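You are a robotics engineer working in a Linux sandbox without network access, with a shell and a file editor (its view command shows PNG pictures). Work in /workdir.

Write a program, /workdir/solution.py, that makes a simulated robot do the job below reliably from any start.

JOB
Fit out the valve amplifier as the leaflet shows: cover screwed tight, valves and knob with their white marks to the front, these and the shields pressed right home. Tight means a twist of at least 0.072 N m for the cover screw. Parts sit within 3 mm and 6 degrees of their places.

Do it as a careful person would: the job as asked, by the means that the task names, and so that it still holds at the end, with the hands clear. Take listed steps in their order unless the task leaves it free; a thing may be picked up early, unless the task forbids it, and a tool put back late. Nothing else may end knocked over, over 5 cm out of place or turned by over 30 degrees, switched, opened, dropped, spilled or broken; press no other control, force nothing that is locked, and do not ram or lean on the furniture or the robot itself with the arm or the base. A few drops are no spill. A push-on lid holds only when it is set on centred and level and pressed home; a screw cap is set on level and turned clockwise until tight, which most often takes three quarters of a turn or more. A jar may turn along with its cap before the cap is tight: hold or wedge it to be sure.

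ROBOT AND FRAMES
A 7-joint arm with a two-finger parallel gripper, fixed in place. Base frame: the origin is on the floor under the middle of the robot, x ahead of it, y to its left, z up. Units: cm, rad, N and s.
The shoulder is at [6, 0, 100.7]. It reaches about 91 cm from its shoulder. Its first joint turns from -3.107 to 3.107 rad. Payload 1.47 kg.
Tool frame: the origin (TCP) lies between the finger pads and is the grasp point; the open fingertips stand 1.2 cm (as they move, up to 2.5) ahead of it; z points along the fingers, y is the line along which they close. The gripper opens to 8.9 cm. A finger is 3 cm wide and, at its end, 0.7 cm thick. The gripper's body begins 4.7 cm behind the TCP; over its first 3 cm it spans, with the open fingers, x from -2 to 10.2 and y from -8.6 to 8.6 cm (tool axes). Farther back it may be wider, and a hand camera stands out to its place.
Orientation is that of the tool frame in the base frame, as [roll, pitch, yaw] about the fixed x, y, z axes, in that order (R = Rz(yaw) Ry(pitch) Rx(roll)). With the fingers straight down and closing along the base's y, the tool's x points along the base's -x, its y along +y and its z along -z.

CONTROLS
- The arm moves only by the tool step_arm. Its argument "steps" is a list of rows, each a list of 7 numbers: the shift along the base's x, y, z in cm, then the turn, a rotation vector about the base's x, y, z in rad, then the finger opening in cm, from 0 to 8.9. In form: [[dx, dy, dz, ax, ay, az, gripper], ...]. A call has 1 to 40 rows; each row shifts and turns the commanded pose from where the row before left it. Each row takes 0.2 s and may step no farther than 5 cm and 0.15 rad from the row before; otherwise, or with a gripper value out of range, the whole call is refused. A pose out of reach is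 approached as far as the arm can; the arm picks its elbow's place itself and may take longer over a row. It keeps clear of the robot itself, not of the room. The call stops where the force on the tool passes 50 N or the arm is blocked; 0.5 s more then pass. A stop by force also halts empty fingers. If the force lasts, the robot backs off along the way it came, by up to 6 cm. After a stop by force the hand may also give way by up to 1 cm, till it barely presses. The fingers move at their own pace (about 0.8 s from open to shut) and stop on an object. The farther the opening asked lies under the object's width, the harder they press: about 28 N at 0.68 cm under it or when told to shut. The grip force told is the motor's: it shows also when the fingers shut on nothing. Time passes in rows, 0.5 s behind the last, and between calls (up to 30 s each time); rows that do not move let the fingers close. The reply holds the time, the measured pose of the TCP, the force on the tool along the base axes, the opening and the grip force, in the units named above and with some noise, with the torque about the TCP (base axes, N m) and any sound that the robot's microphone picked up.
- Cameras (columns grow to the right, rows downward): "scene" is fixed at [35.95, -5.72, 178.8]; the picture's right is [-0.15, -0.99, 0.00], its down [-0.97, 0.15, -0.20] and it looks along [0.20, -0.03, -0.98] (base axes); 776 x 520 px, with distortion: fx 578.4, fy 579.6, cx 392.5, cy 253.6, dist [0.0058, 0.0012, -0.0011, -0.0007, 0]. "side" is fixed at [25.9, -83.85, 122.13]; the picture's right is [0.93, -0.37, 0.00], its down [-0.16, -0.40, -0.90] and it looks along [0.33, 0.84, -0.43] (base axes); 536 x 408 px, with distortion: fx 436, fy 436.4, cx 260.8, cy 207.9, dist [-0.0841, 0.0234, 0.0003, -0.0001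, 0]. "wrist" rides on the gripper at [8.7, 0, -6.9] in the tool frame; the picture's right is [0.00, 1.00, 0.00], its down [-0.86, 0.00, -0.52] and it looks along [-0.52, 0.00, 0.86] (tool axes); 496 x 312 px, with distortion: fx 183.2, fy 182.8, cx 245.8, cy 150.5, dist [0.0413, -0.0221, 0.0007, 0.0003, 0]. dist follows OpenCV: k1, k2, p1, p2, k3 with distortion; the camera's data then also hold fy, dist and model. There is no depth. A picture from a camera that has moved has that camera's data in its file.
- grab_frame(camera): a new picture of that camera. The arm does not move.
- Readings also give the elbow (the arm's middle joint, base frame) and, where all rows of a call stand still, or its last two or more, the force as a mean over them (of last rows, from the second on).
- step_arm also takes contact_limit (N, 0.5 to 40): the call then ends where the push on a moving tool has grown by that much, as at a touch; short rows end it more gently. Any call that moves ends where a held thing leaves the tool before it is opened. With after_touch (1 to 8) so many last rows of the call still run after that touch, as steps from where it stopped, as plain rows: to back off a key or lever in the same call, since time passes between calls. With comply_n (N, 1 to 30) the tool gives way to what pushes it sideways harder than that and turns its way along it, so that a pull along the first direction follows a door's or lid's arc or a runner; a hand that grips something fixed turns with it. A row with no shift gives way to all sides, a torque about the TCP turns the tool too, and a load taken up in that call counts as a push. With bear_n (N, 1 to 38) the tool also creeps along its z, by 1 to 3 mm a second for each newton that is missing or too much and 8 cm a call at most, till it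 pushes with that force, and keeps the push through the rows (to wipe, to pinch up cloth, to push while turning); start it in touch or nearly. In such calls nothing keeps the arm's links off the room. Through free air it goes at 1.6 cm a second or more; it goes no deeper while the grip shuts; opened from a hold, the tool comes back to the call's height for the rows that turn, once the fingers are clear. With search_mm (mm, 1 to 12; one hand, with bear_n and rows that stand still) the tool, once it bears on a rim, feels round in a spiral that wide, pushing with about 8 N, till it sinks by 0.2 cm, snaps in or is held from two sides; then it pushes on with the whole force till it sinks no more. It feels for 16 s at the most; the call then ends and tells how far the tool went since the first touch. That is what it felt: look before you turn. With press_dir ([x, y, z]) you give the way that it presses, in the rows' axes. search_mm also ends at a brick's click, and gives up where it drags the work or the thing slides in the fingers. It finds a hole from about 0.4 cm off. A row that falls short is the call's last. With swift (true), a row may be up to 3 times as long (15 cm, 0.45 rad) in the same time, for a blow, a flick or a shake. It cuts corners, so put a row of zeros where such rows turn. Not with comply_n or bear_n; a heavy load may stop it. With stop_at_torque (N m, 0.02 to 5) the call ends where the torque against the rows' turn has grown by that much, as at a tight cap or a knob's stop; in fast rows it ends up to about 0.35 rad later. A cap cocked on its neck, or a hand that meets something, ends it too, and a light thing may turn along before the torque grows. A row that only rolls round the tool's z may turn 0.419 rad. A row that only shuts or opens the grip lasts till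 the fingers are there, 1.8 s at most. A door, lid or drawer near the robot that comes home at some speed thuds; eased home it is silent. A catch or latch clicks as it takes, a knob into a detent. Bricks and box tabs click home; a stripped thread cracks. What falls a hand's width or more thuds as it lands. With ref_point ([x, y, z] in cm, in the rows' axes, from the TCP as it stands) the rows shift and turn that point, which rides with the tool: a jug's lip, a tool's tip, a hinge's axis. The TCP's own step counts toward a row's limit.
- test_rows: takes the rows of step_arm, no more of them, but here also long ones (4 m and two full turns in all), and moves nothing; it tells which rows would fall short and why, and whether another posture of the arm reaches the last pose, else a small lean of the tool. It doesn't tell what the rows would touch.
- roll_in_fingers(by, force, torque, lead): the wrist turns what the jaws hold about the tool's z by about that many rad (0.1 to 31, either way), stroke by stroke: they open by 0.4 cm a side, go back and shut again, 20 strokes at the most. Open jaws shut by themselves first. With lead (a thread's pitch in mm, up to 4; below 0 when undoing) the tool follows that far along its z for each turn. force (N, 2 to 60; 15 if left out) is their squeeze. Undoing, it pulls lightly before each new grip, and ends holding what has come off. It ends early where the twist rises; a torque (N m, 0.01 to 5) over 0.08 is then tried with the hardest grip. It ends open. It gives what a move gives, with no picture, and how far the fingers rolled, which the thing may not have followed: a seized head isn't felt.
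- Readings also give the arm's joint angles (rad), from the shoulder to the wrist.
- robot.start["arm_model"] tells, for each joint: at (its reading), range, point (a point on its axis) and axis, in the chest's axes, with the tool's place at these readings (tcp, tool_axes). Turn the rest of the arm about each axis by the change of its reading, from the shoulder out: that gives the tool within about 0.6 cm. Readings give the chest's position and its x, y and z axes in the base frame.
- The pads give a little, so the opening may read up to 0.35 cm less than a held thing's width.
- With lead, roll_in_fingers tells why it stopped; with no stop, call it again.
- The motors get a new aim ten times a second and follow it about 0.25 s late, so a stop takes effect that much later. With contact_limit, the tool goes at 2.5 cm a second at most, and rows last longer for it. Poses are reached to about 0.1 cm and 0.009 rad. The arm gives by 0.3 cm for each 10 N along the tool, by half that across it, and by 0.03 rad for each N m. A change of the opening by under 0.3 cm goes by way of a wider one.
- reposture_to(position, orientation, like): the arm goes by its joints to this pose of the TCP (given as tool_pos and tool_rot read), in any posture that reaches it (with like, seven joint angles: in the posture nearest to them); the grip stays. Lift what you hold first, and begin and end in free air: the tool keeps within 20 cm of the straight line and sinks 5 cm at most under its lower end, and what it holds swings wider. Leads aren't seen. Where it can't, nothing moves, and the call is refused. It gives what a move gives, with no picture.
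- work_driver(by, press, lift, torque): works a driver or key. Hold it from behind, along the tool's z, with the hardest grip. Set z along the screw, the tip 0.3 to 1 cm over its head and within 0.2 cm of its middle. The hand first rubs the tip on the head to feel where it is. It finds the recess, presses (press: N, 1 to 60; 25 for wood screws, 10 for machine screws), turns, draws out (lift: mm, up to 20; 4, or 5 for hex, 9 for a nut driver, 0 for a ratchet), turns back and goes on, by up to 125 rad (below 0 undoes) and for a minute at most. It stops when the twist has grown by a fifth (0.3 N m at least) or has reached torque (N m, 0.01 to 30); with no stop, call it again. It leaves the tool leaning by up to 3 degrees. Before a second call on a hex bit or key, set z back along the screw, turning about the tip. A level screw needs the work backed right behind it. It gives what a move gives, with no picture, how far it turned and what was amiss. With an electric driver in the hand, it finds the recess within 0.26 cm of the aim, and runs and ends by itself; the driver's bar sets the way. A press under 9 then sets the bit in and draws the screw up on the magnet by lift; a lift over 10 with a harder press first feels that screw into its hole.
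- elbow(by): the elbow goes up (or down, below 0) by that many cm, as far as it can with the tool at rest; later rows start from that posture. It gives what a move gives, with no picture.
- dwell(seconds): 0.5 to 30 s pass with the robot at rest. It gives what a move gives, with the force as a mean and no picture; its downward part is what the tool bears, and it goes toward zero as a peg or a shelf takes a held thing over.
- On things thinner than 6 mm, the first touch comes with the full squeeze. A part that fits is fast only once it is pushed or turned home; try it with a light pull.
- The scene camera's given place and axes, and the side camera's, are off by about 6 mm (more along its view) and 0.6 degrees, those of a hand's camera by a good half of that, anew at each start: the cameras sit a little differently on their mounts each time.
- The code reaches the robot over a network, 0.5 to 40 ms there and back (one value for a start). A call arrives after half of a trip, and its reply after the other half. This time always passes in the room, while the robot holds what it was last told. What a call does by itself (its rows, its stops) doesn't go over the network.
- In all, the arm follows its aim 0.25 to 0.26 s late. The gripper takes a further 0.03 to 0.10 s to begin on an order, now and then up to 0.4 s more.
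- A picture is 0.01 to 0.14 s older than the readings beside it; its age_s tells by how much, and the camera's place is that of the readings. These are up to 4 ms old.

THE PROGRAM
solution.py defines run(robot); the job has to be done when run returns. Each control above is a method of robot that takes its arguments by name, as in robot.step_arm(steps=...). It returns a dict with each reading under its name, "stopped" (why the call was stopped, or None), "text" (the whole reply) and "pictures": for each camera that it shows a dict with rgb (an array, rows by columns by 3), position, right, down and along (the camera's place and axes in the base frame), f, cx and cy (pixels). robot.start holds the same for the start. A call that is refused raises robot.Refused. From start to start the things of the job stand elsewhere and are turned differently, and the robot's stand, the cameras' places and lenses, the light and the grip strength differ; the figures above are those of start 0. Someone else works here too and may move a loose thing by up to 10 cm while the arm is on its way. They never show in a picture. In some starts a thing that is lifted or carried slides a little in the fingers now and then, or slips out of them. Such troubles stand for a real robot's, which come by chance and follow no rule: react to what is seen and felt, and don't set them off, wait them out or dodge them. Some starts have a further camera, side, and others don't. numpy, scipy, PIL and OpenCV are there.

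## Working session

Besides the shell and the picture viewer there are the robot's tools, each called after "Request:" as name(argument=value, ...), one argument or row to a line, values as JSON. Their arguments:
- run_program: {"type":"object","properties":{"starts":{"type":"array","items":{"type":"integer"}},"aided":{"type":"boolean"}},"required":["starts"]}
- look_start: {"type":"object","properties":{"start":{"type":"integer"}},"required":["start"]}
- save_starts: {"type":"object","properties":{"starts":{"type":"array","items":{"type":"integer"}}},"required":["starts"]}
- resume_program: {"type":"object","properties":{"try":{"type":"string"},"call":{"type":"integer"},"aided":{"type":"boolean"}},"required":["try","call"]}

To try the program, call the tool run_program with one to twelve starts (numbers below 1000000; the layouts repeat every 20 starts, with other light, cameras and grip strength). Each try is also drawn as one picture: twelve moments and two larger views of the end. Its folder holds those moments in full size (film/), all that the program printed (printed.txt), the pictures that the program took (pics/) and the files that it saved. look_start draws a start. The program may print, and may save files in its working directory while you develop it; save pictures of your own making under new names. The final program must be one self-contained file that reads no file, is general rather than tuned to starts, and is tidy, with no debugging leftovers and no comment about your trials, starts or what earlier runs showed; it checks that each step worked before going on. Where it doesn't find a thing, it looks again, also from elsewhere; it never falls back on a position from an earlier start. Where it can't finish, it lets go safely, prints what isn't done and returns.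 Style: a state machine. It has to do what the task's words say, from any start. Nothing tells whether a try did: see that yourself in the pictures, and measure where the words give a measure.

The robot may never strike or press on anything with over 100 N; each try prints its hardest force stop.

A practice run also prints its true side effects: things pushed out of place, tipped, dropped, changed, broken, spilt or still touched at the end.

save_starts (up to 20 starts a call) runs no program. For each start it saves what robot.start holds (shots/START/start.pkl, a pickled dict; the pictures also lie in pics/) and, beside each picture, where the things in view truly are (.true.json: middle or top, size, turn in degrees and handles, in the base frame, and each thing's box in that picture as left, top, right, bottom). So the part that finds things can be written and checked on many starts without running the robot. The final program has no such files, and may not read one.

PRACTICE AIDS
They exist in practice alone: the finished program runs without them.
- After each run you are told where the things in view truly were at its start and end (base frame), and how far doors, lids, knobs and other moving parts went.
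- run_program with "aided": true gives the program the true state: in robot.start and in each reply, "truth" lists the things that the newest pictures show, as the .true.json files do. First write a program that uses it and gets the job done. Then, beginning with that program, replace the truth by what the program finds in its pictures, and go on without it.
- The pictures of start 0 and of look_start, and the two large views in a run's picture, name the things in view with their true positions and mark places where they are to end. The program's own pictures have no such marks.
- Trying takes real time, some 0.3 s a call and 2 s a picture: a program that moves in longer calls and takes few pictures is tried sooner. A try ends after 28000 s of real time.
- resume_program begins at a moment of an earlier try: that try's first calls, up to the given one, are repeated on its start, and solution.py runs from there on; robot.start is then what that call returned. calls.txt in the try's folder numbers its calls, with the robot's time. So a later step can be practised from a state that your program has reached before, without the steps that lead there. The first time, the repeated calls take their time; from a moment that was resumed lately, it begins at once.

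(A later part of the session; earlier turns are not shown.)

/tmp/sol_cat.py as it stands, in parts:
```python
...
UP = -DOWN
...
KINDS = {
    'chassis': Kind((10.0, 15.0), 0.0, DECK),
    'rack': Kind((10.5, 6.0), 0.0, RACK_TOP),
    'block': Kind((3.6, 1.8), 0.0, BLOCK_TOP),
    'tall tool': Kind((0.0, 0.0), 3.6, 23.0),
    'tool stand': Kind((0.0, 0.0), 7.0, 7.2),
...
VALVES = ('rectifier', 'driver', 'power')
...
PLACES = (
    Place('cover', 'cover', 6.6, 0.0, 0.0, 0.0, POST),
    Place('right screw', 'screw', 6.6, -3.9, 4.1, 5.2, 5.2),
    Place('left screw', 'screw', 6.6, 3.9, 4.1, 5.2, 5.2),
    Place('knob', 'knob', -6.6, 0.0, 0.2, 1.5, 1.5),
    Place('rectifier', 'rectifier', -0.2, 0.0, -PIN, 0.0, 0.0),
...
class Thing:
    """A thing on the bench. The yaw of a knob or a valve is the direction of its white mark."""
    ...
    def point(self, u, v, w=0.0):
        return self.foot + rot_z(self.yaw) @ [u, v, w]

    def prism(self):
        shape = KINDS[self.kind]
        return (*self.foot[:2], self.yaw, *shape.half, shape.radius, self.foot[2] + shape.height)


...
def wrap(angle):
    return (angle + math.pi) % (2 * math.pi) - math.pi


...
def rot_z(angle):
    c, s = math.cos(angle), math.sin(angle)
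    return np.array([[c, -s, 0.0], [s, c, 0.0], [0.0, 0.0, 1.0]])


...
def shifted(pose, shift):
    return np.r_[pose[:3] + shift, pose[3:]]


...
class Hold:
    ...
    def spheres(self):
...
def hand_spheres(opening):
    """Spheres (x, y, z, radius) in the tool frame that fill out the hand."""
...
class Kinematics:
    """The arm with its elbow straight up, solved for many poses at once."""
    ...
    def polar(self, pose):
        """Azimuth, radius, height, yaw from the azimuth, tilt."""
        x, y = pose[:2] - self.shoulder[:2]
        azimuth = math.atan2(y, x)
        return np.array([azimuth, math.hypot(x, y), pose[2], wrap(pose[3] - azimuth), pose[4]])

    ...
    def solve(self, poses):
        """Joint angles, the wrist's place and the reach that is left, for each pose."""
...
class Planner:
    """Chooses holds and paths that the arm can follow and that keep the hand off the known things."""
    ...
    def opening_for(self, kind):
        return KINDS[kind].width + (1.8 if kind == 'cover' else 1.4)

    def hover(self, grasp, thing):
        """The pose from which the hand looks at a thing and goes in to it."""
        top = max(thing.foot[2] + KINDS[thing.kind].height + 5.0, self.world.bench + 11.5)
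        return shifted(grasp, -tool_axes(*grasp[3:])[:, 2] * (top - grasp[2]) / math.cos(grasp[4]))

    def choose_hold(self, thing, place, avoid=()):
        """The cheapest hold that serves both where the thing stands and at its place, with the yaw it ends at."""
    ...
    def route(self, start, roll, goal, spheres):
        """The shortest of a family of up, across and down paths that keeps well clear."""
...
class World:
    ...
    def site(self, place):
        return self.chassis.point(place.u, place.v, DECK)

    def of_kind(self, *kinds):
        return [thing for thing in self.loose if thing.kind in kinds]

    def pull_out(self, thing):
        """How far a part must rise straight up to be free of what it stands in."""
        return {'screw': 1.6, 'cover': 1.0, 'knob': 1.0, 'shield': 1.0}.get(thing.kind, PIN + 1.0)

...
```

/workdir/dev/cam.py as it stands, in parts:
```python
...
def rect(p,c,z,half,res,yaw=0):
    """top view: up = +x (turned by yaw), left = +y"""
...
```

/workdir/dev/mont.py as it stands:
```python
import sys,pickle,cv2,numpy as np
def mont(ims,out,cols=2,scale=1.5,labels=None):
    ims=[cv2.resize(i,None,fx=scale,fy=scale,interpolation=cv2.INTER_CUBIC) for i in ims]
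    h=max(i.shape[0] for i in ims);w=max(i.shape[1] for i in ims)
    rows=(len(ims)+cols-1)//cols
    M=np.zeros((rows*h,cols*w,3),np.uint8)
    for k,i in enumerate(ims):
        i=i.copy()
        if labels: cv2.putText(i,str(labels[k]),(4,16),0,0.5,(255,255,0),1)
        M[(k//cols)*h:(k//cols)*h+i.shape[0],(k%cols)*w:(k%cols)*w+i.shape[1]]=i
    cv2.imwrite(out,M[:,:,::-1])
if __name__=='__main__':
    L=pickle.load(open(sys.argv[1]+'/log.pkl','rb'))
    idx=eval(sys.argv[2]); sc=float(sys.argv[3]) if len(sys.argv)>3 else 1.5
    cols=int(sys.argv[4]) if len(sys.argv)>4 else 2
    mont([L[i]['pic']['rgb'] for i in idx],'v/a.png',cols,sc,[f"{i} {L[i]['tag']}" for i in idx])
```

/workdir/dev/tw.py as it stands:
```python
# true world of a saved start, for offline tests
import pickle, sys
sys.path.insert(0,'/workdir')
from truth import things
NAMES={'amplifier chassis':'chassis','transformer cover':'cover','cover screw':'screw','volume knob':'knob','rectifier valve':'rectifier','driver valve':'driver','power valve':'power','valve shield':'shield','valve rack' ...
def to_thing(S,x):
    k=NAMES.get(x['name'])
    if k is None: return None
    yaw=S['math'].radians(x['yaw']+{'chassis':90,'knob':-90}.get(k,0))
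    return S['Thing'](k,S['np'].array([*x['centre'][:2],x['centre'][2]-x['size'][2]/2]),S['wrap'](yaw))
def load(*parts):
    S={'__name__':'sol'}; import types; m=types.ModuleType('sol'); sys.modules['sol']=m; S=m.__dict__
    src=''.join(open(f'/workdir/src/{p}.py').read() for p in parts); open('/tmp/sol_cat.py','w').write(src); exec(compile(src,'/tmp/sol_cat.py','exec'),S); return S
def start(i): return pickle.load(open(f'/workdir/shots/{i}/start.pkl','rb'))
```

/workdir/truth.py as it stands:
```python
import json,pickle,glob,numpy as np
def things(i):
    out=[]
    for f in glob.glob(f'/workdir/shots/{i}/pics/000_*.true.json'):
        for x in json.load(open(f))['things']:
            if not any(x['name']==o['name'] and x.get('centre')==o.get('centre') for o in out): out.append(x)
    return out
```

View /workdir/v/a.png

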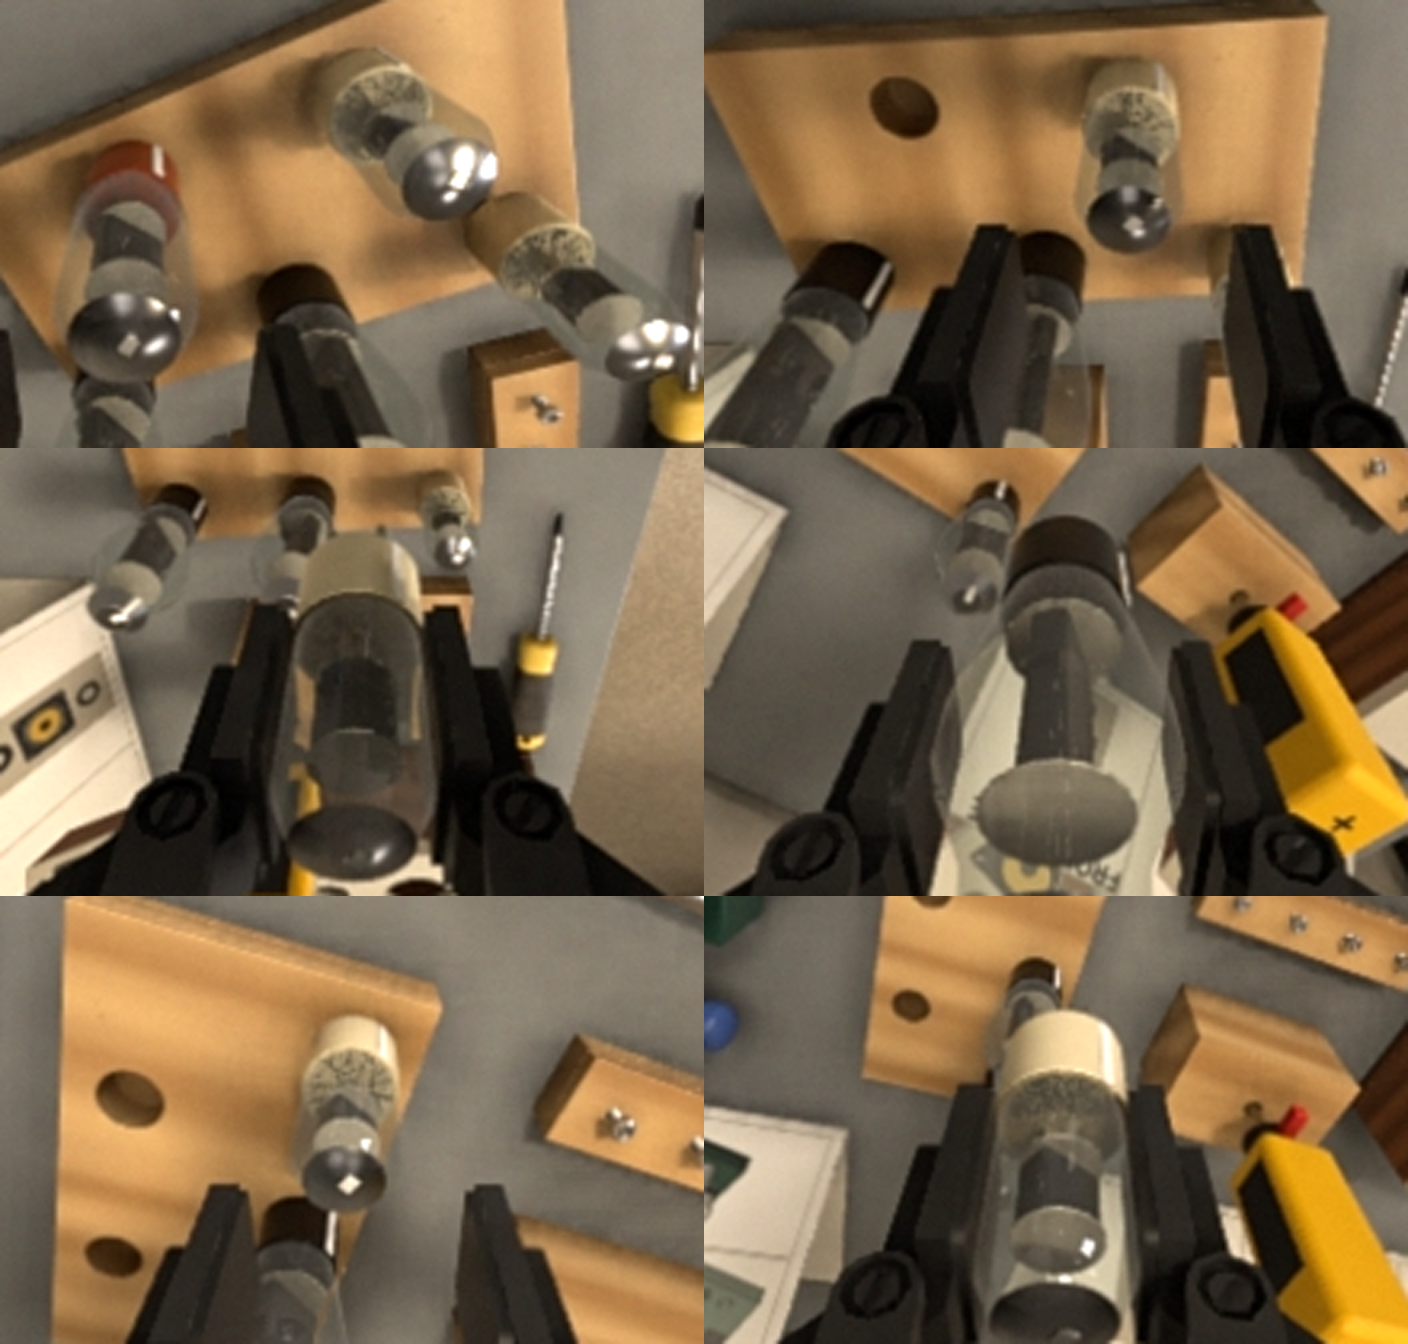

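View /workdir/v/b.png

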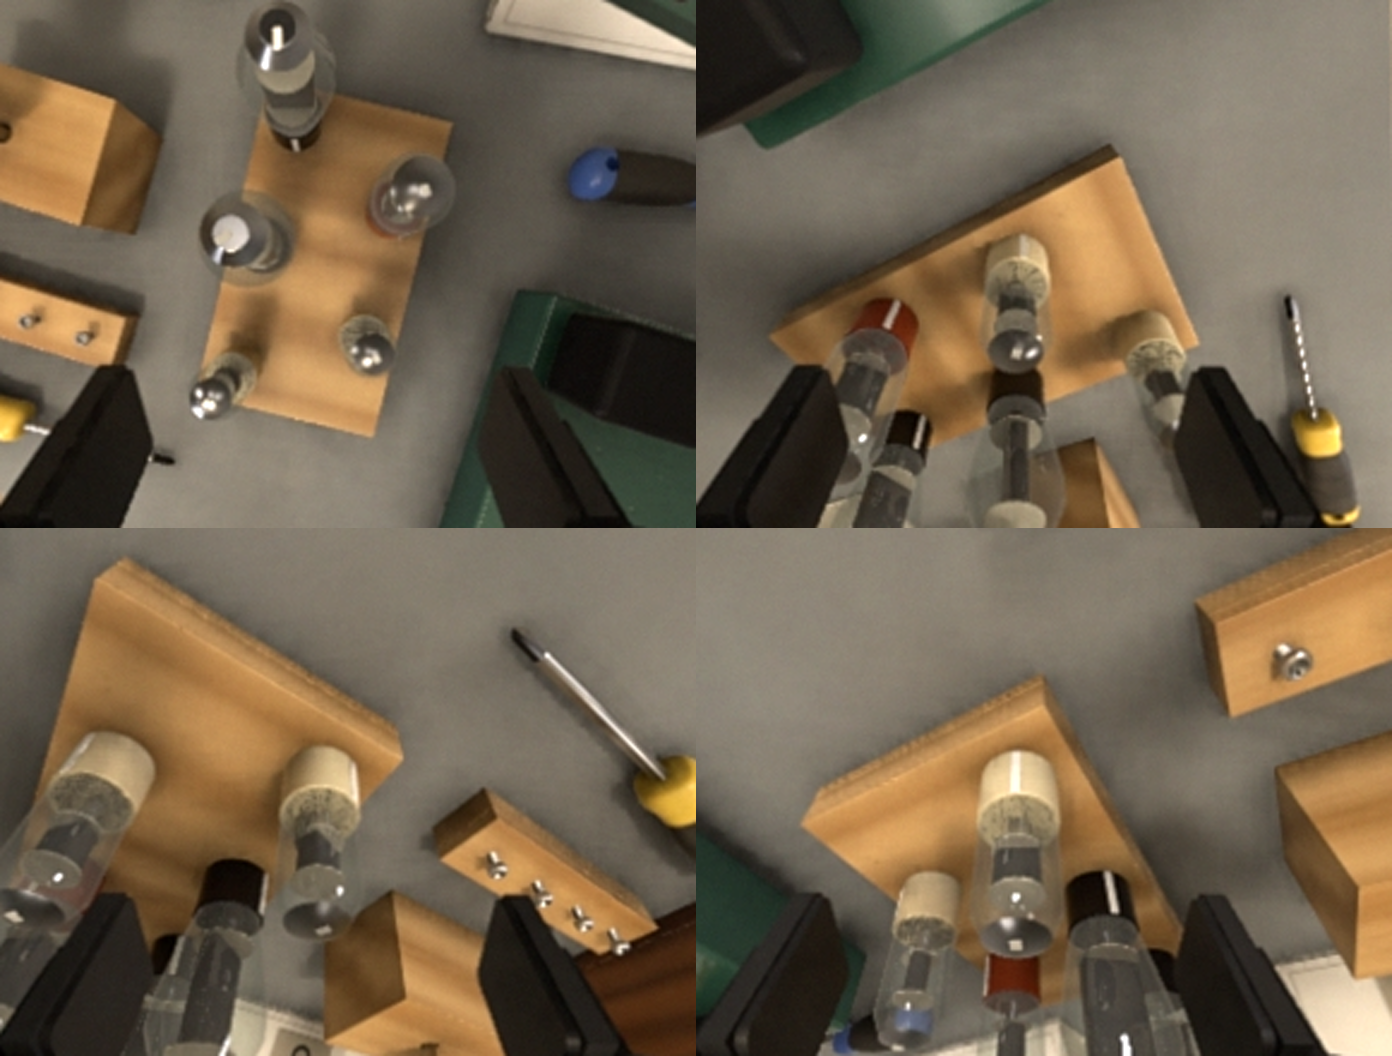

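```bash
cd /workdir; cat > dev/t_dist.py <<'E'
import sys,json; sys.path.insert(0,'dev')
from tw import *; import numpy as np, math
S=load('a_head','b_plan'); globals().update({k:v for k,v in S.items() if not k.startswith('__')})
for i in list(range(20))+[20,21,22,36,33,38,39]:
    T=[t for t in (to_thing(S,x) for x in things(i)) if t]
    C=[t for t in T if t.kind=='chassis'][0]
    loc=lambda t: rot_z(-C.yaw)@(t.foot-C.foot)
    print(i,'C',C.foot[:2],round(math.degrees(C.yaw)),' '.join(f"{t.kind[:3]}({loc(t)[0]:.0f},{loc(t)[1]:.0f}){math.degrees(wrap(t.yaw-C.yaw-math.pi)):.0f}" for t in T if t.kind in VALVES+('knob','cover')))
E
python3 dev/t_dist.py; python3 - <<'E'
import sys; sys.path.insert(0,'/workdir')
from truth import things
import collections
print(collections.Counter(x['name'] for i in range(60) for x in things(i)))
E
```

```text
0 C [53.8 -8. ] 0 cov(-1,-28)92 kno(-1,-20)40 rec(12,25)39 dri(-0,31)-21 dri(4,24)54 pow(8,32)-36 pow(16,32)19
1 C [43.8  2. ] 0 cov(2,-27)99 kno(11,-19)63 rec(6,21)33 dri(-5,29)-27 dri(-2,21)48 pow(3,28)-42 pow(11,28)13
2 C [63.8  7. ] 0 cov(2,-27)92 kno(18,-15)80 rec(3,21)43 dri(-10,26)-17 dri(-5,20)58 pow(-2,28)-32 pow(6,29)23
3 C [53.8 -3. ] 0 cov(0,-24)97 kno(12,-20)35 rec(16,24)52 dri(2,27)-8 dri(8,22)67 pow(10,30)-23 pow(17,32)32
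4 C [58.8 -8. ] 0 cov(1,-24)80 kno(10,-19)-5 rec(5,22)35 dri(-7,30)-25 dri(-3,22)50 pow(1,30)-40 pow(9,30)15
5 C [53.8 -3. ] 0 cov(-1,-25)84 kno(20,-15)111 rec(9,23)36 dri(-3,30)-24 dri(1,23)51 pow(5,30)-39 pow(13,30)16
6 C [ 43.8 -13. ] 0 cov(2,-28)91 kno(4,-19)76 rec(12,22)34 dri(0,30)-26 dri(4,22)49 pow(8,30)-41 pow(16,29)14
7 C [65.7 -2.4] 10 cov(-5,-29)63 kno(-3,-20)25 rec(7,20)23 dri(-3,30)-37 dri(-1,22)38 pow(5,28)-52 pow(13,26)3
8 C [63.8 -3. ] 0 cov(1,-26)85 kno(10,-20)68 rec(4,22)33 dri(-8,29)-27 dri(-4,22)48 pow(0,29)-42 pow(8,29)13
9 C [60.1 -6.9] 3 cov(-2,-29)92 kno(8,-23)44 rec(11,20)35 dri(-1,27)-25 dri(3,20)50 pow(7,27)-40 pow(15,27)15
10 C [63.8 -8. ] 0 cov(1,-24)-92 kno(8,-24)82 rec(10,22)14 dri(2,33)-46 dri(3,25)29 pow(9,30)-61 pow(16,27)-6
11 C [60.4  1.2] -180 cov(2,23)-95 kno(-7,20)-85 rec(-15,-22)-137 dri(-2,-27)163 dri(-7,-21)-122 pow(-10,-28)148 pow(-18,-29)-157
12 C [58.8 -8. ] 0 cov(1,-23)96 kno(11,-20)40 rec(2,21)30 dri(-9,29)-30 dri(-6,22)45 pow(-1,28)-45 pow(7,28)10
13 C [ 32.4 -29.6] -45 cov(3,-28)93 kno(10,-19)108 rec(5,20)35 dri(-7,27)-25 dri(-3,20)50 pow(0,27)-40 pow(8,27)15
14 C [53.8 -8. ] 0 cov(2,-30)103 kno(1,-20)-110 rec(13,21)29 dri(2,30)-31 dri(5,22)44 pow(10,29)-46 pow(18,28)9
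15 C [48.8 -3. ] 0 cov(-1,-26)96 kno(21,-9)49 rec(7,23)35 dri(-5,30)-25 dri(-1,23)50 pow(3,30)-40 pow(11,30)15
16 C [58.8  2. ] 0 cov(2,-29)84 kno(13,-19)-106 rec(6,22)38 dri(-6,29)-22 dri(-2,22)53 pow(2,29)-37 pow(10,30)18
17 C [63.8 -3. ] 0 cov(1,-23)70 kno(9,-21)69 rec(5,21)35 dri(-7,28)-25 dri(-3,21)50 pow(1,28)-40 pow(9,28)15
18 C [58.8  2. ] 0 cov(0,-25)96 kno(14,-17)145 rec(5,21)41 dri(-8,27)-19 dri(-3,20)56 pow(0,28)-34 pow(8,28)21
19 C [48.8  2. ] 0 cov(2,-24)81 kno(9,-22)41 rec(6,22)38 dri(-6,28)-22 dri(-2,22)53 pow(2,29)-37 pow(10,29)18
20 C [53.8 -8. ] 0 cov(-1,-28)92 kno(-1,-20)40 rec(12,25)39 dri(-0,31)-21 dri(4,24)54 pow(8,32)-36 pow(16,32)19
21 C [43.8  2. ] 0 cov(2,-27)99 kno(11,-19)63 rec(6,21)33 dri(-5,29)-27 dri(-2,21)48 pow(3,28)-42 pow(11,28)13
22 C [63.8  7. ] 0 cov(2,-27)93 kno(18,-15)80 rec(3,21)43 dri(-10,26)-17 dri(-5,20)58 pow(-2,28)-32 pow(6,29)23
36 C [58.8  2. ] 0 cov(2,-29)84 kno(13,-19)-106 rec(6,22)38 dri(-6,29)-22 dri(-2,22)53 pow(2,29)-37 pow(10,30)18
33 C [ 32.4 -29.6] -45 cov(3,-28)93 kno(10,-19)108 rec(5,20)35 dri(-7,27)-25 dri(-3,20)50 pow(0,27)-40 pow(8,27)15
38 C [58.8  2. ] 0 cov(0,-25)96 kno(14,-17)145 rec(5,21)41 dri(-8,27)-19 dri(-3,20)56 pow(0,28)-34 pow(8,28)21
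39 C [48.8  2. ] 0 cov(2,-24)81 kno(9,-22)41 rec(6,22)38 dri(-6,28)-22 dri(-2,22)53 pow(2,29)-37 pow(10,29)18
Counter({'driver valve': 120, 'power valve': 120, 'valve shield': 120, 'cover screw': 94, 'amplifier chassis': 60, 'transformer cover': 60, 'volume knob': 60, 'rectifier valve': 60, 'woofer screw': 46, 'electric cross screwdriver': 42, 'cross screwdriver': 31, 'way bar (green end pushed in: it drives in; red: o': 25, 'valve rack': 20, 'electric cross screwdriver shaft': 13, 'cover screw block': 12, 'woofer screw block': 4, 'blue screwdriver block': 4})
```

```bash
cd /workdir; cat >> dev/tw.py <<'E'
def true_world(S,i):
    np,math=S['np'],S['math']
    X=[]
    for j in (i,i%20,i%20+20,i%20+40):
        if j>=60: continue
        for x in things(j):
            if 'centre' in x and not any(o['name']==x['name'] and math.dist(o['centre'],x['centre'])<2 for o in X): X.append(x)
    T=[t for t in (to_thing(S,x) for x in X) if t and t.kind not in ('rack','block')]
    W=S['World'](); W.chassis=[t for t in T if t.kind=='chassis'][0]
    W.loose=[t for t in T if t.kind!='chassis']
    P=sorted(W.of_kind('power'),key=lambda t:math.dist(t.foot,W.of_kind('rectifier')[0].foot)); 
    re=W.of_kind('rectifier')[0]
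    best=None
    for a,b in (P,P[::-1]):
        yaw=math.atan2(*(b.foot-a.foot)[1::-1]); r=S['Thing']('rack',np.r_[(a.foot-S['rot_z'](yaw)@[0,3.6,0])[:2],73],yaw)
        e=math.dist(r.point(4,-3.6)[:2],re.foot[:2])
        if best is None or e<best[0]: best=(e,r)
    W.loose.append(best[1])
    sc=W.of_kind('screw')
    if len(sc)==2: W.loose.append(S['Thing']('block',np.r_[(sc[0].foot+sc[1].foot)[:2]/2,73],math.atan2(*(sc[0].foot-sc[1].foot)[1::-1])))
    for x in X:
        if x['name']=='electric cross screwdriver':
            W.loose.append(S['Thing']('tall tool',np.r_[x['centre'][:2],73])); W.loose.append(S['Thing']('tool stand',np.r_[x['centre'][:2],73]))
    return W
E
cat > dev/t_plan.py <<'E'
import sys,json,time; sys.path.insert(0,'dev')
from tw import *; import numpy as np, math
from multiprocessing import Pool
np.set_printoptions(precision=2,suppress=True,linewidth=200)
S=load('a_head','b_plan'); globals().update({k:v for k,v in S.items() if not k.startswith('__')})
def one(i):
    st=start(i); W=true_world(S,i); K=Kinematics(st); P=Planner(K,W); out=f'--- {i} '
    R=Rotation.from_euler('xyz',st['tool_rot']).as_matrix(); pose=np.r_[st['tool_pos'],math.atan2(R[0,1],-R[1,1]),0]
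    q=K.solve(pose[None])[0][0]; out+=f'dq {q-st["joint angles"]} tall {len(W.of_kind("tall tool"))}\n'
    roll=st['joint angles'][6]
    for pl in PLACES:
        t0=time.time(); c=W.of_kind(pl.kind)
        if not c: out+=f'  {pl.name}: none\n'; continue
        (cost,hold,yaw),th=min(((P.choose_hold(t,pl),t) for t in c),key=lambda o:o[0][0])
        t1=time.time()
        if hold is None: out+=f'  {pl.name}: NO HOLD\n'; continue
        g=hold.pose(th.foot,th.yaw); h=P.hover(g,th); sp=hand_spheres(P.opening_for(pl.kind))
        r1=P.route(pose,roll,h,sp); W.loose.remove(th); W.visited.append(th.prism())
        lift=shifted(g,UP*W.pull_out(th)); over=hold.pose(W.site(pl)+UP*(pl.clear+2),yaw)
        r2=P.route(lift,K.solve(lift[None])[0][0,6],over,np.r_[hand_spheres(KINDS[pl.kind].width),hold.spheres()])
        end=hold.pose(W.site(pl)+UP*pl.home,yaw); W.fitted[pl]=Thing(pl.kind,W.site(pl)+UP*pl.home,yaw)
        pose=P.hover(end,W.fitted[pl]); roll=K.solve(pose[None])[0][0,6]
        bad=r1 is None or r2 is None
        if bad or cost>2 or abs(hold.lean)>0.2 or len(sys.argv)>2: out+=f'  {pl.name:18s} cost {cost:.2f} lean {math.degrees(hold.lean):.0f} spin {math.degrees(hold.spin):.0f} r {K.polar(g)[1]:.0f} yawrel {math.degrees(K.polar(g)[3]):.0f} rows {None if r1 is None else len(r1)} {None if r2 is None else len(r2)} t {t1-t0:.1f} {time.time()-t1:.1f}\n'
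    return out
if __name__=='__main__':
    with Pool(2) as p:
        for o in p.imap(one,eval(sys.argv[1])): print(o,end='',flush=True)
E
export OMP_NUM_THREADS=1 OPENBLAS_NUM_THREADS=1; python3 dev/t_plan.py "[0,2]" v
```

```text
--- 0 dq [ 0.01 -0.   -0.01  0.   -0.    0.    0.  ] tall 1
  cover              cost 0.28 lean 0 spin 180 r 59 yawrel 130 rows 29 34 t 0.0 0.1
  right screw        cost 0.00 lean 0 spin -110 r 68 yawrel -53 rows 13 15 t 0.2 0.0
  left screw         cost 0.00 lean 0 spin 130 r 69 yawrel 70 rows 14 17 t 0.1 0.0
  knob               cost 0.19 lean 0 spin -40 r 54 yawrel -70 rows 18 12 t 0.1 0.0
  rectifier          cost 0.63 lean 0 spin -30 r 62 yawrel -127 rows 14 19 t 0.1 0.1
  right driver valve cost 0.11 lean 0 spin -30 r 54 yawrel -113 rows 13 20 t 0.2 0.0
  left driver valve  cost 0.69 lean -7 spin 30 r 53 yawrel 103 rows 42 12 t 0.1 0.0
  right shield       cost 0.00 lean 0 spin -100 r 49 yawrel -41 rows 37 17 t 0.4 0.0
  left shield        cost 0.00 lean 0 spin -180 r 57 yawrel 45 rows 13 19 t 0.2 0.0
  right power valve  cost 0.24 lean 0 spin -10 r 60 yawrel 131 rows 24 55 t 0.2 0.1
  left power valve   cost 1.19 lean 0 spin -40 r 68 yawrel -142 rows 19 14 t 0.1 0.0
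--- 2 dq [ 0.05 -0.   -0.04 -0.   -0.   -0.    0.  ] tall 1
  cover              cost 0.07 lean 0 spin 0 r 63 yawrel -69 rows 13 31 t 0.0 0.0
  right screw        cost 2.27 lean -13 spin -20 r 73 yawrel -142 rows 41 39 t 0.2 0.1
  left screw: NO HOLD
  knob: NO HOLD
  rectifier          cost 1.16 lean 0 spin -40 r 67 yawrel -122 rows 24 14 t 0.1 0.0
  right driver valve cost 0.16 lean 0 spin -40 r 60 yawrel -109 rows 13 18 t 0.2 0.0
  left driver valve  cost 0.15 lean 0 spin 20 r 59 yawrel 108 rows 43 11 t 0.1 0.0
  right shield       cost 0.00 lean 0 spin -180 r 52 yawrel -116 rows 45 26 t 0.4 0.0
  left shield        cost 0.00 lean 0 spin -110 r 55 yawrel -16 rows 13 20 t 0.2 0.0
  right power valve  cost 1.29 lean 0 spin -20 r 66 yawrel 136 rows 24 57 t 0.2 0.1
  left power valve   cost 2.14 lean -7 spin 20 r 73 yawrel 154 rows 52 10 t 0.1 0.0
```

```bash
cd /workdir; export OMP_NUM_THREADS=1 OPENBLAS_NUM_THREADS=1; python3 dev/t_plan.py "range(20)" | grep -v "power valve  *cost [012]\.[0-9]* lean 0"
```

```text
--- 0 dq [ 0.01 -0.   -0.01  0.   -0.    0.    0.  ] tall 1
--- 1 dq [-0.8   0.12  0.55  0.01  0.31 -0.06 -0.34] tall 2
  cover              cost 8.99 lean 32 spin 180 r 47 yawrel 132 rows 19 16 t 0.0 0.0
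  right screw: NO HOLD
  left screw: NO HOLD
  knob               cost 2.01 lean 0 spin 170 r 52 yawrel 92 rows 10 17 t 0.1 0.1
--- 2 dq [ 0.05 -0.   -0.04 -0.   -0.   -0.    0.  ] tall 1
  right screw        cost 2.27 lean -13 spin -20 r 73 yawrel -142 rows 41 39 t 0.2 0.1
  left screw: NO HOLD
  knob: NO HOLD
  left power valve   cost 2.14 lean -7 spin 20 r 73 yawrel 154 rows 52 10 t 0.1 0.0
--- 3 dq [ 0.43  0.02 -0.37  0.   -0.09 -0.    0.09] tall 2
  knob: NO HOLD
--- 4 dq [ 0.16  0.   -0.14  0.   -0.04 -0.    0.03] tall 1
  cover: NO HOLD
  right screw        cost 1.31 lean -13 spin 10 r 75 yawrel -150 rows 12 30 t 0.2 0.0
  left screw         cost 2.21 lean 19 spin -140 r 77 yawrel 2 rows 14 18 t 0.1 0.0
  knob               cost 9.00 lean 32 spin 130 r 68 yawrel 69 rows 17 21 t 0.1 0.1
--- 5 dq [ 0.04  0.   -0.04 -0.    0.    0.    0.  ] tall 2
  cover              cost 2.11 lean 0 spin 0 r 55 yawrel -65 rows 45 15 t 0.0 0.1
  left screw: NO HOLD
  knob               cost 7.73 lean -13 spin -150 r 70 yawrel 95 rows 16 32 t 0.1 0.2
--- 6 dq [-0.72  0.1   0.48  0.01  0.28 -0.05 -0.31] tall 2
  knob               cost 3.69 lean -13 spin -50 r 53 yawrel -17 rows 15 23 t 0.1 0.1
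--- 7 dq [ 0.02  0.   -0.02  0.   -0.   -0.    0.  ] tall 1
  right screw        cost 1.02 lean 13 spin -170 r 74 yawrel 18 rows 15 14 t 0.2 0.0
  left screw         cost 1.32 lean 13 spin -150 r 76 yawrel 0 rows 14 17 t 0.1 0.0
--- 8 dq [ 0.05  0.   -0.04 -0.   -0.   -0.    0.  ] tall 2
  right screw        cost 1.02 lean 13 spin -170 r 74 yawrel 13 rows 17 15 t 0.2 0.0
  left screw         cost 1.15 lean 13 spin -150 r 75 yawrel -5 rows 14 19 t 0.1 0.0
  knob: NO HOLD
--- 9 dq [-1.37  0.44  0.72  0.06  0.63 -0.31  5.53] tall 2
  cover              cost 3.04 lean 19 spin 0 r 64 yawrel -51 rows None 16 t 0.0 0.1
  left screw         cost 1.17 lean 13 spin -130 r 75 yawrel 4 rows 14 17 t 0.1 0.0
--- 10 dq [-0.83  0.14  0.6   0.01  0.34 -0.07 -0.35] tall 1
  cover: NO HOLD
  left power valve   cost 4.27 lean -19 spin -50 r 77 yawrel -151 rows 17 12 t 0.1 0.0
--- 11 dq [-1.45  0.51  0.8   0.06  0.68 -0.33  5.54] tall 1
  cover              cost 4.22 lean 19 spin 180 r 57 yawrel 107 rows 14 14 t 0.0 0.1
  rectifier          cost 1.47 lean -13 spin -20 r 73 yawrel -135 rows 17 24 t 0.1 0.0
  left power valve   cost 3.54 lean -19 spin -20 r 78 yawrel -160 rows 23 36 t 0.1 0.1
--- 12 dq [ 0.25 -0.   -0.25  0.    0.01 -0.   -0.01] tall 1
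  cover              cost 3.49 lean 13 spin 0 r 62 yawrel -54 rows 14 16 t 0.0 0.1
  left screw: none
  knob               cost 3.09 lean 7 spin -30 r 70 yawrel -86 rows 18 16 t 0.1 0.1
--- 13 dq [-0.02  0.    0.02 -0.    0.    0.   -0.  ] tall 1
  cover              cost 3.98 lean 7 spin 180 r 52 yawrel 129 rows 32 32 t 0.0 0.0
  right screw        cost 1.02 lean -13 spin -10 r 61 yawrel -128 rows 16 27 t 0.2 0.0
  left screw         cost 1.25 lean -13 spin -10 r 59 yawrel -130 rows 25 29 t 0.1 0.0
  knob               cost 2.73 lean 0 spin 40 r 54 yawrel -88 rows 20 46 t 0.1 0.1
--- 14 dq [ 0.03 -0.   -0.03 -0.    0.   -0.   -0.  ] tall 1
  cover: NO HOLD
--- 15 dq [-0.75  0.12  0.56  0.01  0.31 -0.06 -0.31] tall 2
  cover              cost 8.14 lean 25 spin 0 r 51 yawrel -50 rows 44 15 t 0.0 0.0
--- 16 dq [-0.01 -0.    0.01 -0.    0.   -0.   -0.  ] tall 0
  cover              cost 7.56 lean 25 spin 0 r 61 yawrel -70 rows 45 32 t 0.0 0.0
--- 17 dq [-0.76  0.11  0.55  0.01  0.29 -0.05 -0.31] tall 0
  cover: NO HOLD
  right screw        cost 1.02 lean 13 spin -170 r 74 yawrel 22 rows 27 15 t 0.2 0.0
  left screw         cost 1.25 lean 13 spin -150 r 76 yawrel 5 rows 15 18 t 0.1 0.0
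  knob               cost 3.19 lean 0 spin -80 r 71 yawrel -11 rows 12 21 t 0.1 0.1
--- 18 dq [-0.79  0.09  0.66  0.01  0.25 -0.03 -0.22] tall 1
--- 19 dq [-0.74  0.11  0.55  0.01  0.3  -0.06 -0.31] tall 1
  cover: NO HOLD
```

```bash
cd /workdir; python3 -c "
import sys,pickle,cv2,numpy as np; sys.path.insert(0,'dev')
from mont import *
f=lambda n: cv2.imread(f'shots/{n}/pics/000_scene.png')[:,:,::-1]
mont([f(n)[:400] for n in (2,5,15,11)],'v/a.png',2,0.95,[2,5,15,11])
"
```

```text
(no output)
```

View /workdir/v/a.png

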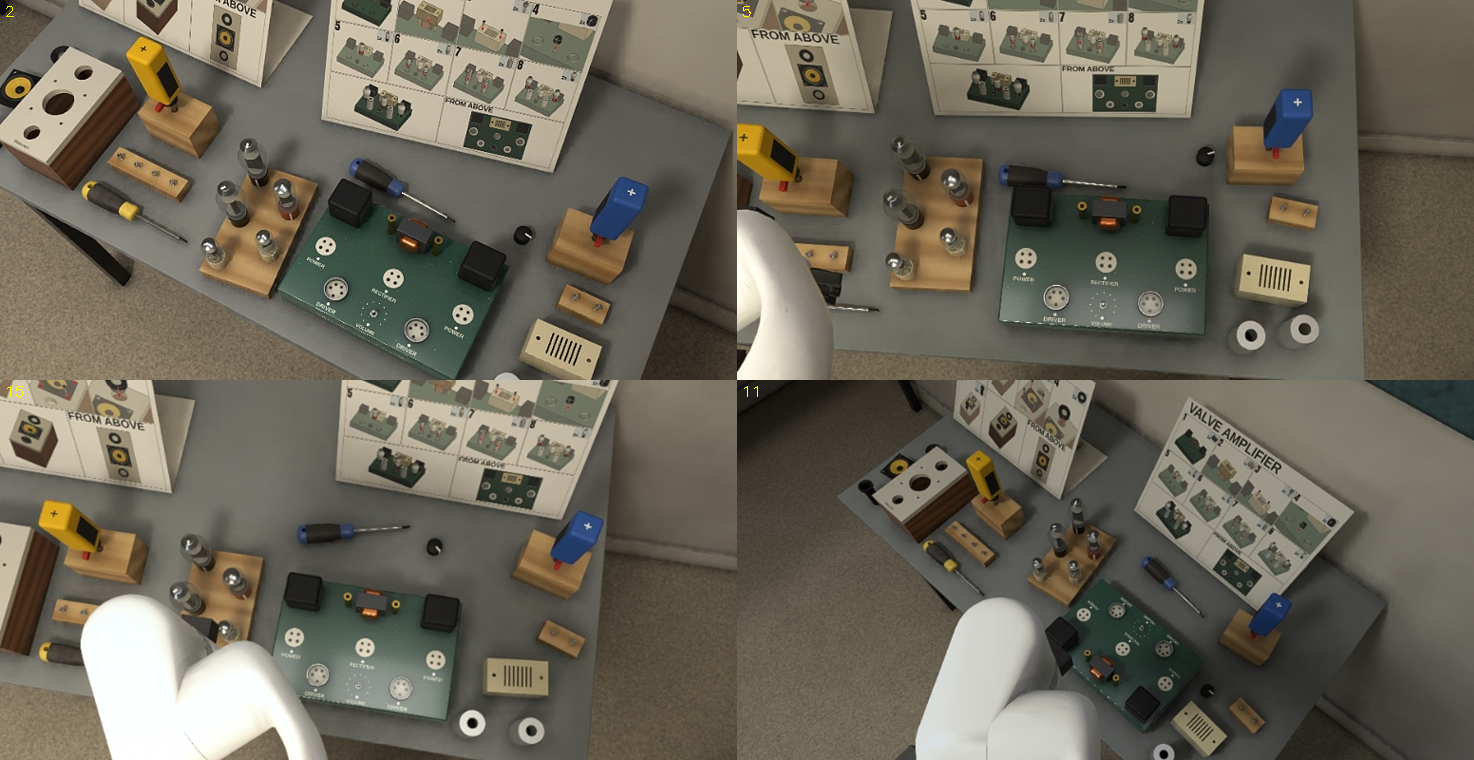

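```bash
cd /workdir; python3 - <<'E'
import sys; sys.path.insert(0,'/workdir')
from truth import things
for i in range(60):
    T=things(i)
    if any(x['name']=='blue screwdriver block' for x in T) or i in (2,3,8):
        print(i)
        for x in T:
            if any(k in x['name'] for k in ('electric','screwdriver block','way bar','cover screw block')): print('   ',x['name'][:30],{k:v for k,v in x.items() if k not in ('name','box')})
E
cat > dev/t_top.py <<'E'
import sys,json,time; sys.path.insert(0,'dev')
from tw import *; import numpy as np, math, cv2
from cam import rect; from mont import mont
ims=[]
for i in eval(sys.argv[1]):
    st=start(i); C=[x for x in things(i) if x['name']=='amplifier chassis'][0]
    yaw=math.radians(C['yaw']+90) if i%20!=11 else 0
    c=np.array(C['centre'][:2])+np.array([[math.cos(yaw),-math.sin(yaw)],[math.sin(yaw),math.cos(yaw)]])@[8,-24]
    ims.append(np.clip(rect(st['pictures']['scene'],c,float(sys.argv[2]),(25,17),0.1,yaw)*1.3,0,255).astype('u1'))
mont(ims,'v/a.png',4,1,eval(sys.argv[1]))
E
python3 dev/t_top.py "[1,2,3,4,8,10,14,19]" 78
```

```text
2
    electric cross screwdriver {'centre': [83.5, -17.8, 88.9], 'size': [4.2, 4.2, 13.4], 'yaw': -86.0, 'tilt': 0, 'foot_top_z': [82.2, 95.6]}
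3
    electric cross screwdriver {'centre': [73.3, -24.4, 88.9], 'size': [4.2, 4.2, 13.4], 'yaw': -102.0, 'tilt': 0, 'foot_top_z': [82.2, 95.6]}
    way bar (green end pushed in:  {'centre': [72.9, -24.3, 83.8], 'moves': 'slides', 'axis': [-0.98, 0.2, -0.01], 'now': 0.5, 'shut_open': [-0.5, 0.5]}
    electric cross screwdriver sha {'centre': [73.4, -24.4, 78.5], 'moves': 'turns', 'axis': [-0.01, 0.0, 1.0], 'pivot': [73.4, -24.4, 73.6], 'now': -0.0, 'shut_open': [0.0, 360.0]}
    cover screw block {'centre': [63.3, -31.8, 74.2], 'size': [7.2, 3.6, 2.4], 'yaw': -53.0, 'tilt': 0, 'foot_top_z': [73.0, 75.4]}
8
    electric cross screwdriver {'centre': [81.6, -23.5, 88.9], 'size': [4.2, 4.2, 13.4], 'yaw': -99.0, 'tilt': 0, 'foot_top_z': [82.2, 95.6]}
    way bar (green end pushed in:  {'centre': [81.1, -23.5, 83.8], 'moves': 'slides', 'axis': [-0.99, 0.15, -0.01], 'now': 0.5, 'shut_open': [-0.5, 0.5]}
    cover screw block {'centre': [71.3, -36.1, 74.2], 'size': [7.2, 3.6, 2.4], 'yaw': -95.0, 'tilt': 0, 'foot_top_z': [73.0, 75.4]}
    electric cross screwdriver sha {'centre': [81.6, -23.5, 78.5], 'moves': 'turns', 'axis': [-0.01, 0.0, 1.0], 'pivot': [81.7, -23.5, 73.6], 'now': -0.0, 'shut_open': [0.0, 360.0]}
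25
    electric cross screwdriver {'centre': [72.7, -26.6, 88.9], 'size': [4.2, 4.2, 13.4], 'yaw': -87.0, 'tilt': 0, 'foot_top_z': [82.2, 95.6]}
    way bar (green end pushed in:  {'centre': [72.2, -26.6, 83.8], 'moves': 'slides', 'axis': [-1.0, -0.05, -0.01], 'now': 0.5, 'shut_open': [-0.5, 0.5]}
    electric cross screwdriver sha {'centre': [72.8, -26.6, 78.5], 'moves': 'turns', 'axis': [-0.01, 0.0, 1.0], 'pivot': [72.8, -26.6, 73.6], 'now': -0.0, 'shut_open': [0.0, 360.0]}
    cover screw block {'centre': [64.4, -31.6, 74.2], 'size': [7.2, 3.6, 2.4], 'yaw': -99.0, 'tilt': 0, 'foot_top_z': [73.0, 75.4]}
    blue screwdriver block {'centre': [72.8, -26.6, 76.5], 'size': [10.5, 7.0, 7.0], 'yaw': -87.0, 'tilt': 0, 'foot_top_z': [73.0, 80.0]}
26
    electric cross screwdriver {'centre': [62.0, -31.7, 88.9], 'size': [4.2, 4.2, 13.4], 'yaw': -77.0, 'tilt': 0, 'foot_top_z': [82.2, 95.6]}
    way bar (green end pushed in:  {'centre': [61.5, -31.8, 83.8], 'moves': 'slides', 'axis': [-0.97, -0.23, -0.01], 'now': 0.5, 'shut_open': [-0.5, 0.5]}
    electric cross screwdriver sha {'centre': [62.0, -31.6, 78.5], 'moves': 'turns', 'axis': [-0.01, 0.0, 1.0], 'pivot': [62.1, -31.6, 73.6], 'now': -0.0, 'shut_open': [0.0, 360.0]}
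    blue screwdriver block {'centre': [62.1, -31.6, 76.5], 'size': [10.5, 7.0, 7.0], 'yaw': -77.0, 'tilt': 0, 'foot_top_z': [73.0, 80.0]}
46
    electric cross screwdriver {'centre': [62.0, -31.6, 88.9], 'size': [4.2, 4.2, 13.4], 'yaw': -77.0, 'tilt': 0, 'foot_top_z': [82.2, 95.6]}
    way bar (green end pushed in:  {'centre': [61.5, -31.7, 83.8], 'moves': 'slides', 'axis': [-0.97, -0.23, -0.01], 'now': 0.5, 'shut_open': [-0.5, 0.5]}
    electric cross screwdriver sha {'centre': [62.0, -31.6, 78.5], 'moves': 'turns', 'axis': [-0.01, 0.0, 1.0], 'pivot': [62.1, -31.6, 73.6], 'now': -0.0, 'shut_open': [0.0, 360.0]}
    blue screwdriver block {'centre': [62.1, -31.6, 76.5], 'size': [10.5, 7.0, 7.0], 'yaw': -77.0, 'tilt': 0, 'foot_top_z': [73.0, 80.0]}
53
    electric cross screwdriver {'centre': [27.0, -64.2, 88.9], 'size': [4.2, 4.2, 13.4], 'yaw': -130.0, 'tilt': 0, 'foot_top_z': [82.2, 95.6]}
    way bar (green end pushed in:  {'centre': [26.6, -63.9, 83.8], 'moves': 'slides', 'axis': [-0.77, 0.64, -0.01], 'now': 0.5, 'shut_open': [-0.5, 0.5]}
    electric cross screwdriver sha {'centre': [27.1, -64.3, 78.5], 'moves': 'turns', 'axis': [-0.01, 0.0, 1.0], 'pivot': [27.1, -64.3, 73.6], 'now': -0.0, 'shut_open': [0.0, 360.0]}
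    cover screw block {'centre': [18.3, -58.5, 74.2], 'size': [7.2, 3.6, 2.4], 'yaw': -127.0, 'tilt': 0, 'foot_top_z': [73.0, 75.4]}
    blue screwdriver block {'centre': [27.1, -64.3, 76.5], 'size': [10.5, 7.0, 7.0], 'yaw': -130.0, 'tilt': 0, 'foot_top_z': [73.0, 80.0]}
```

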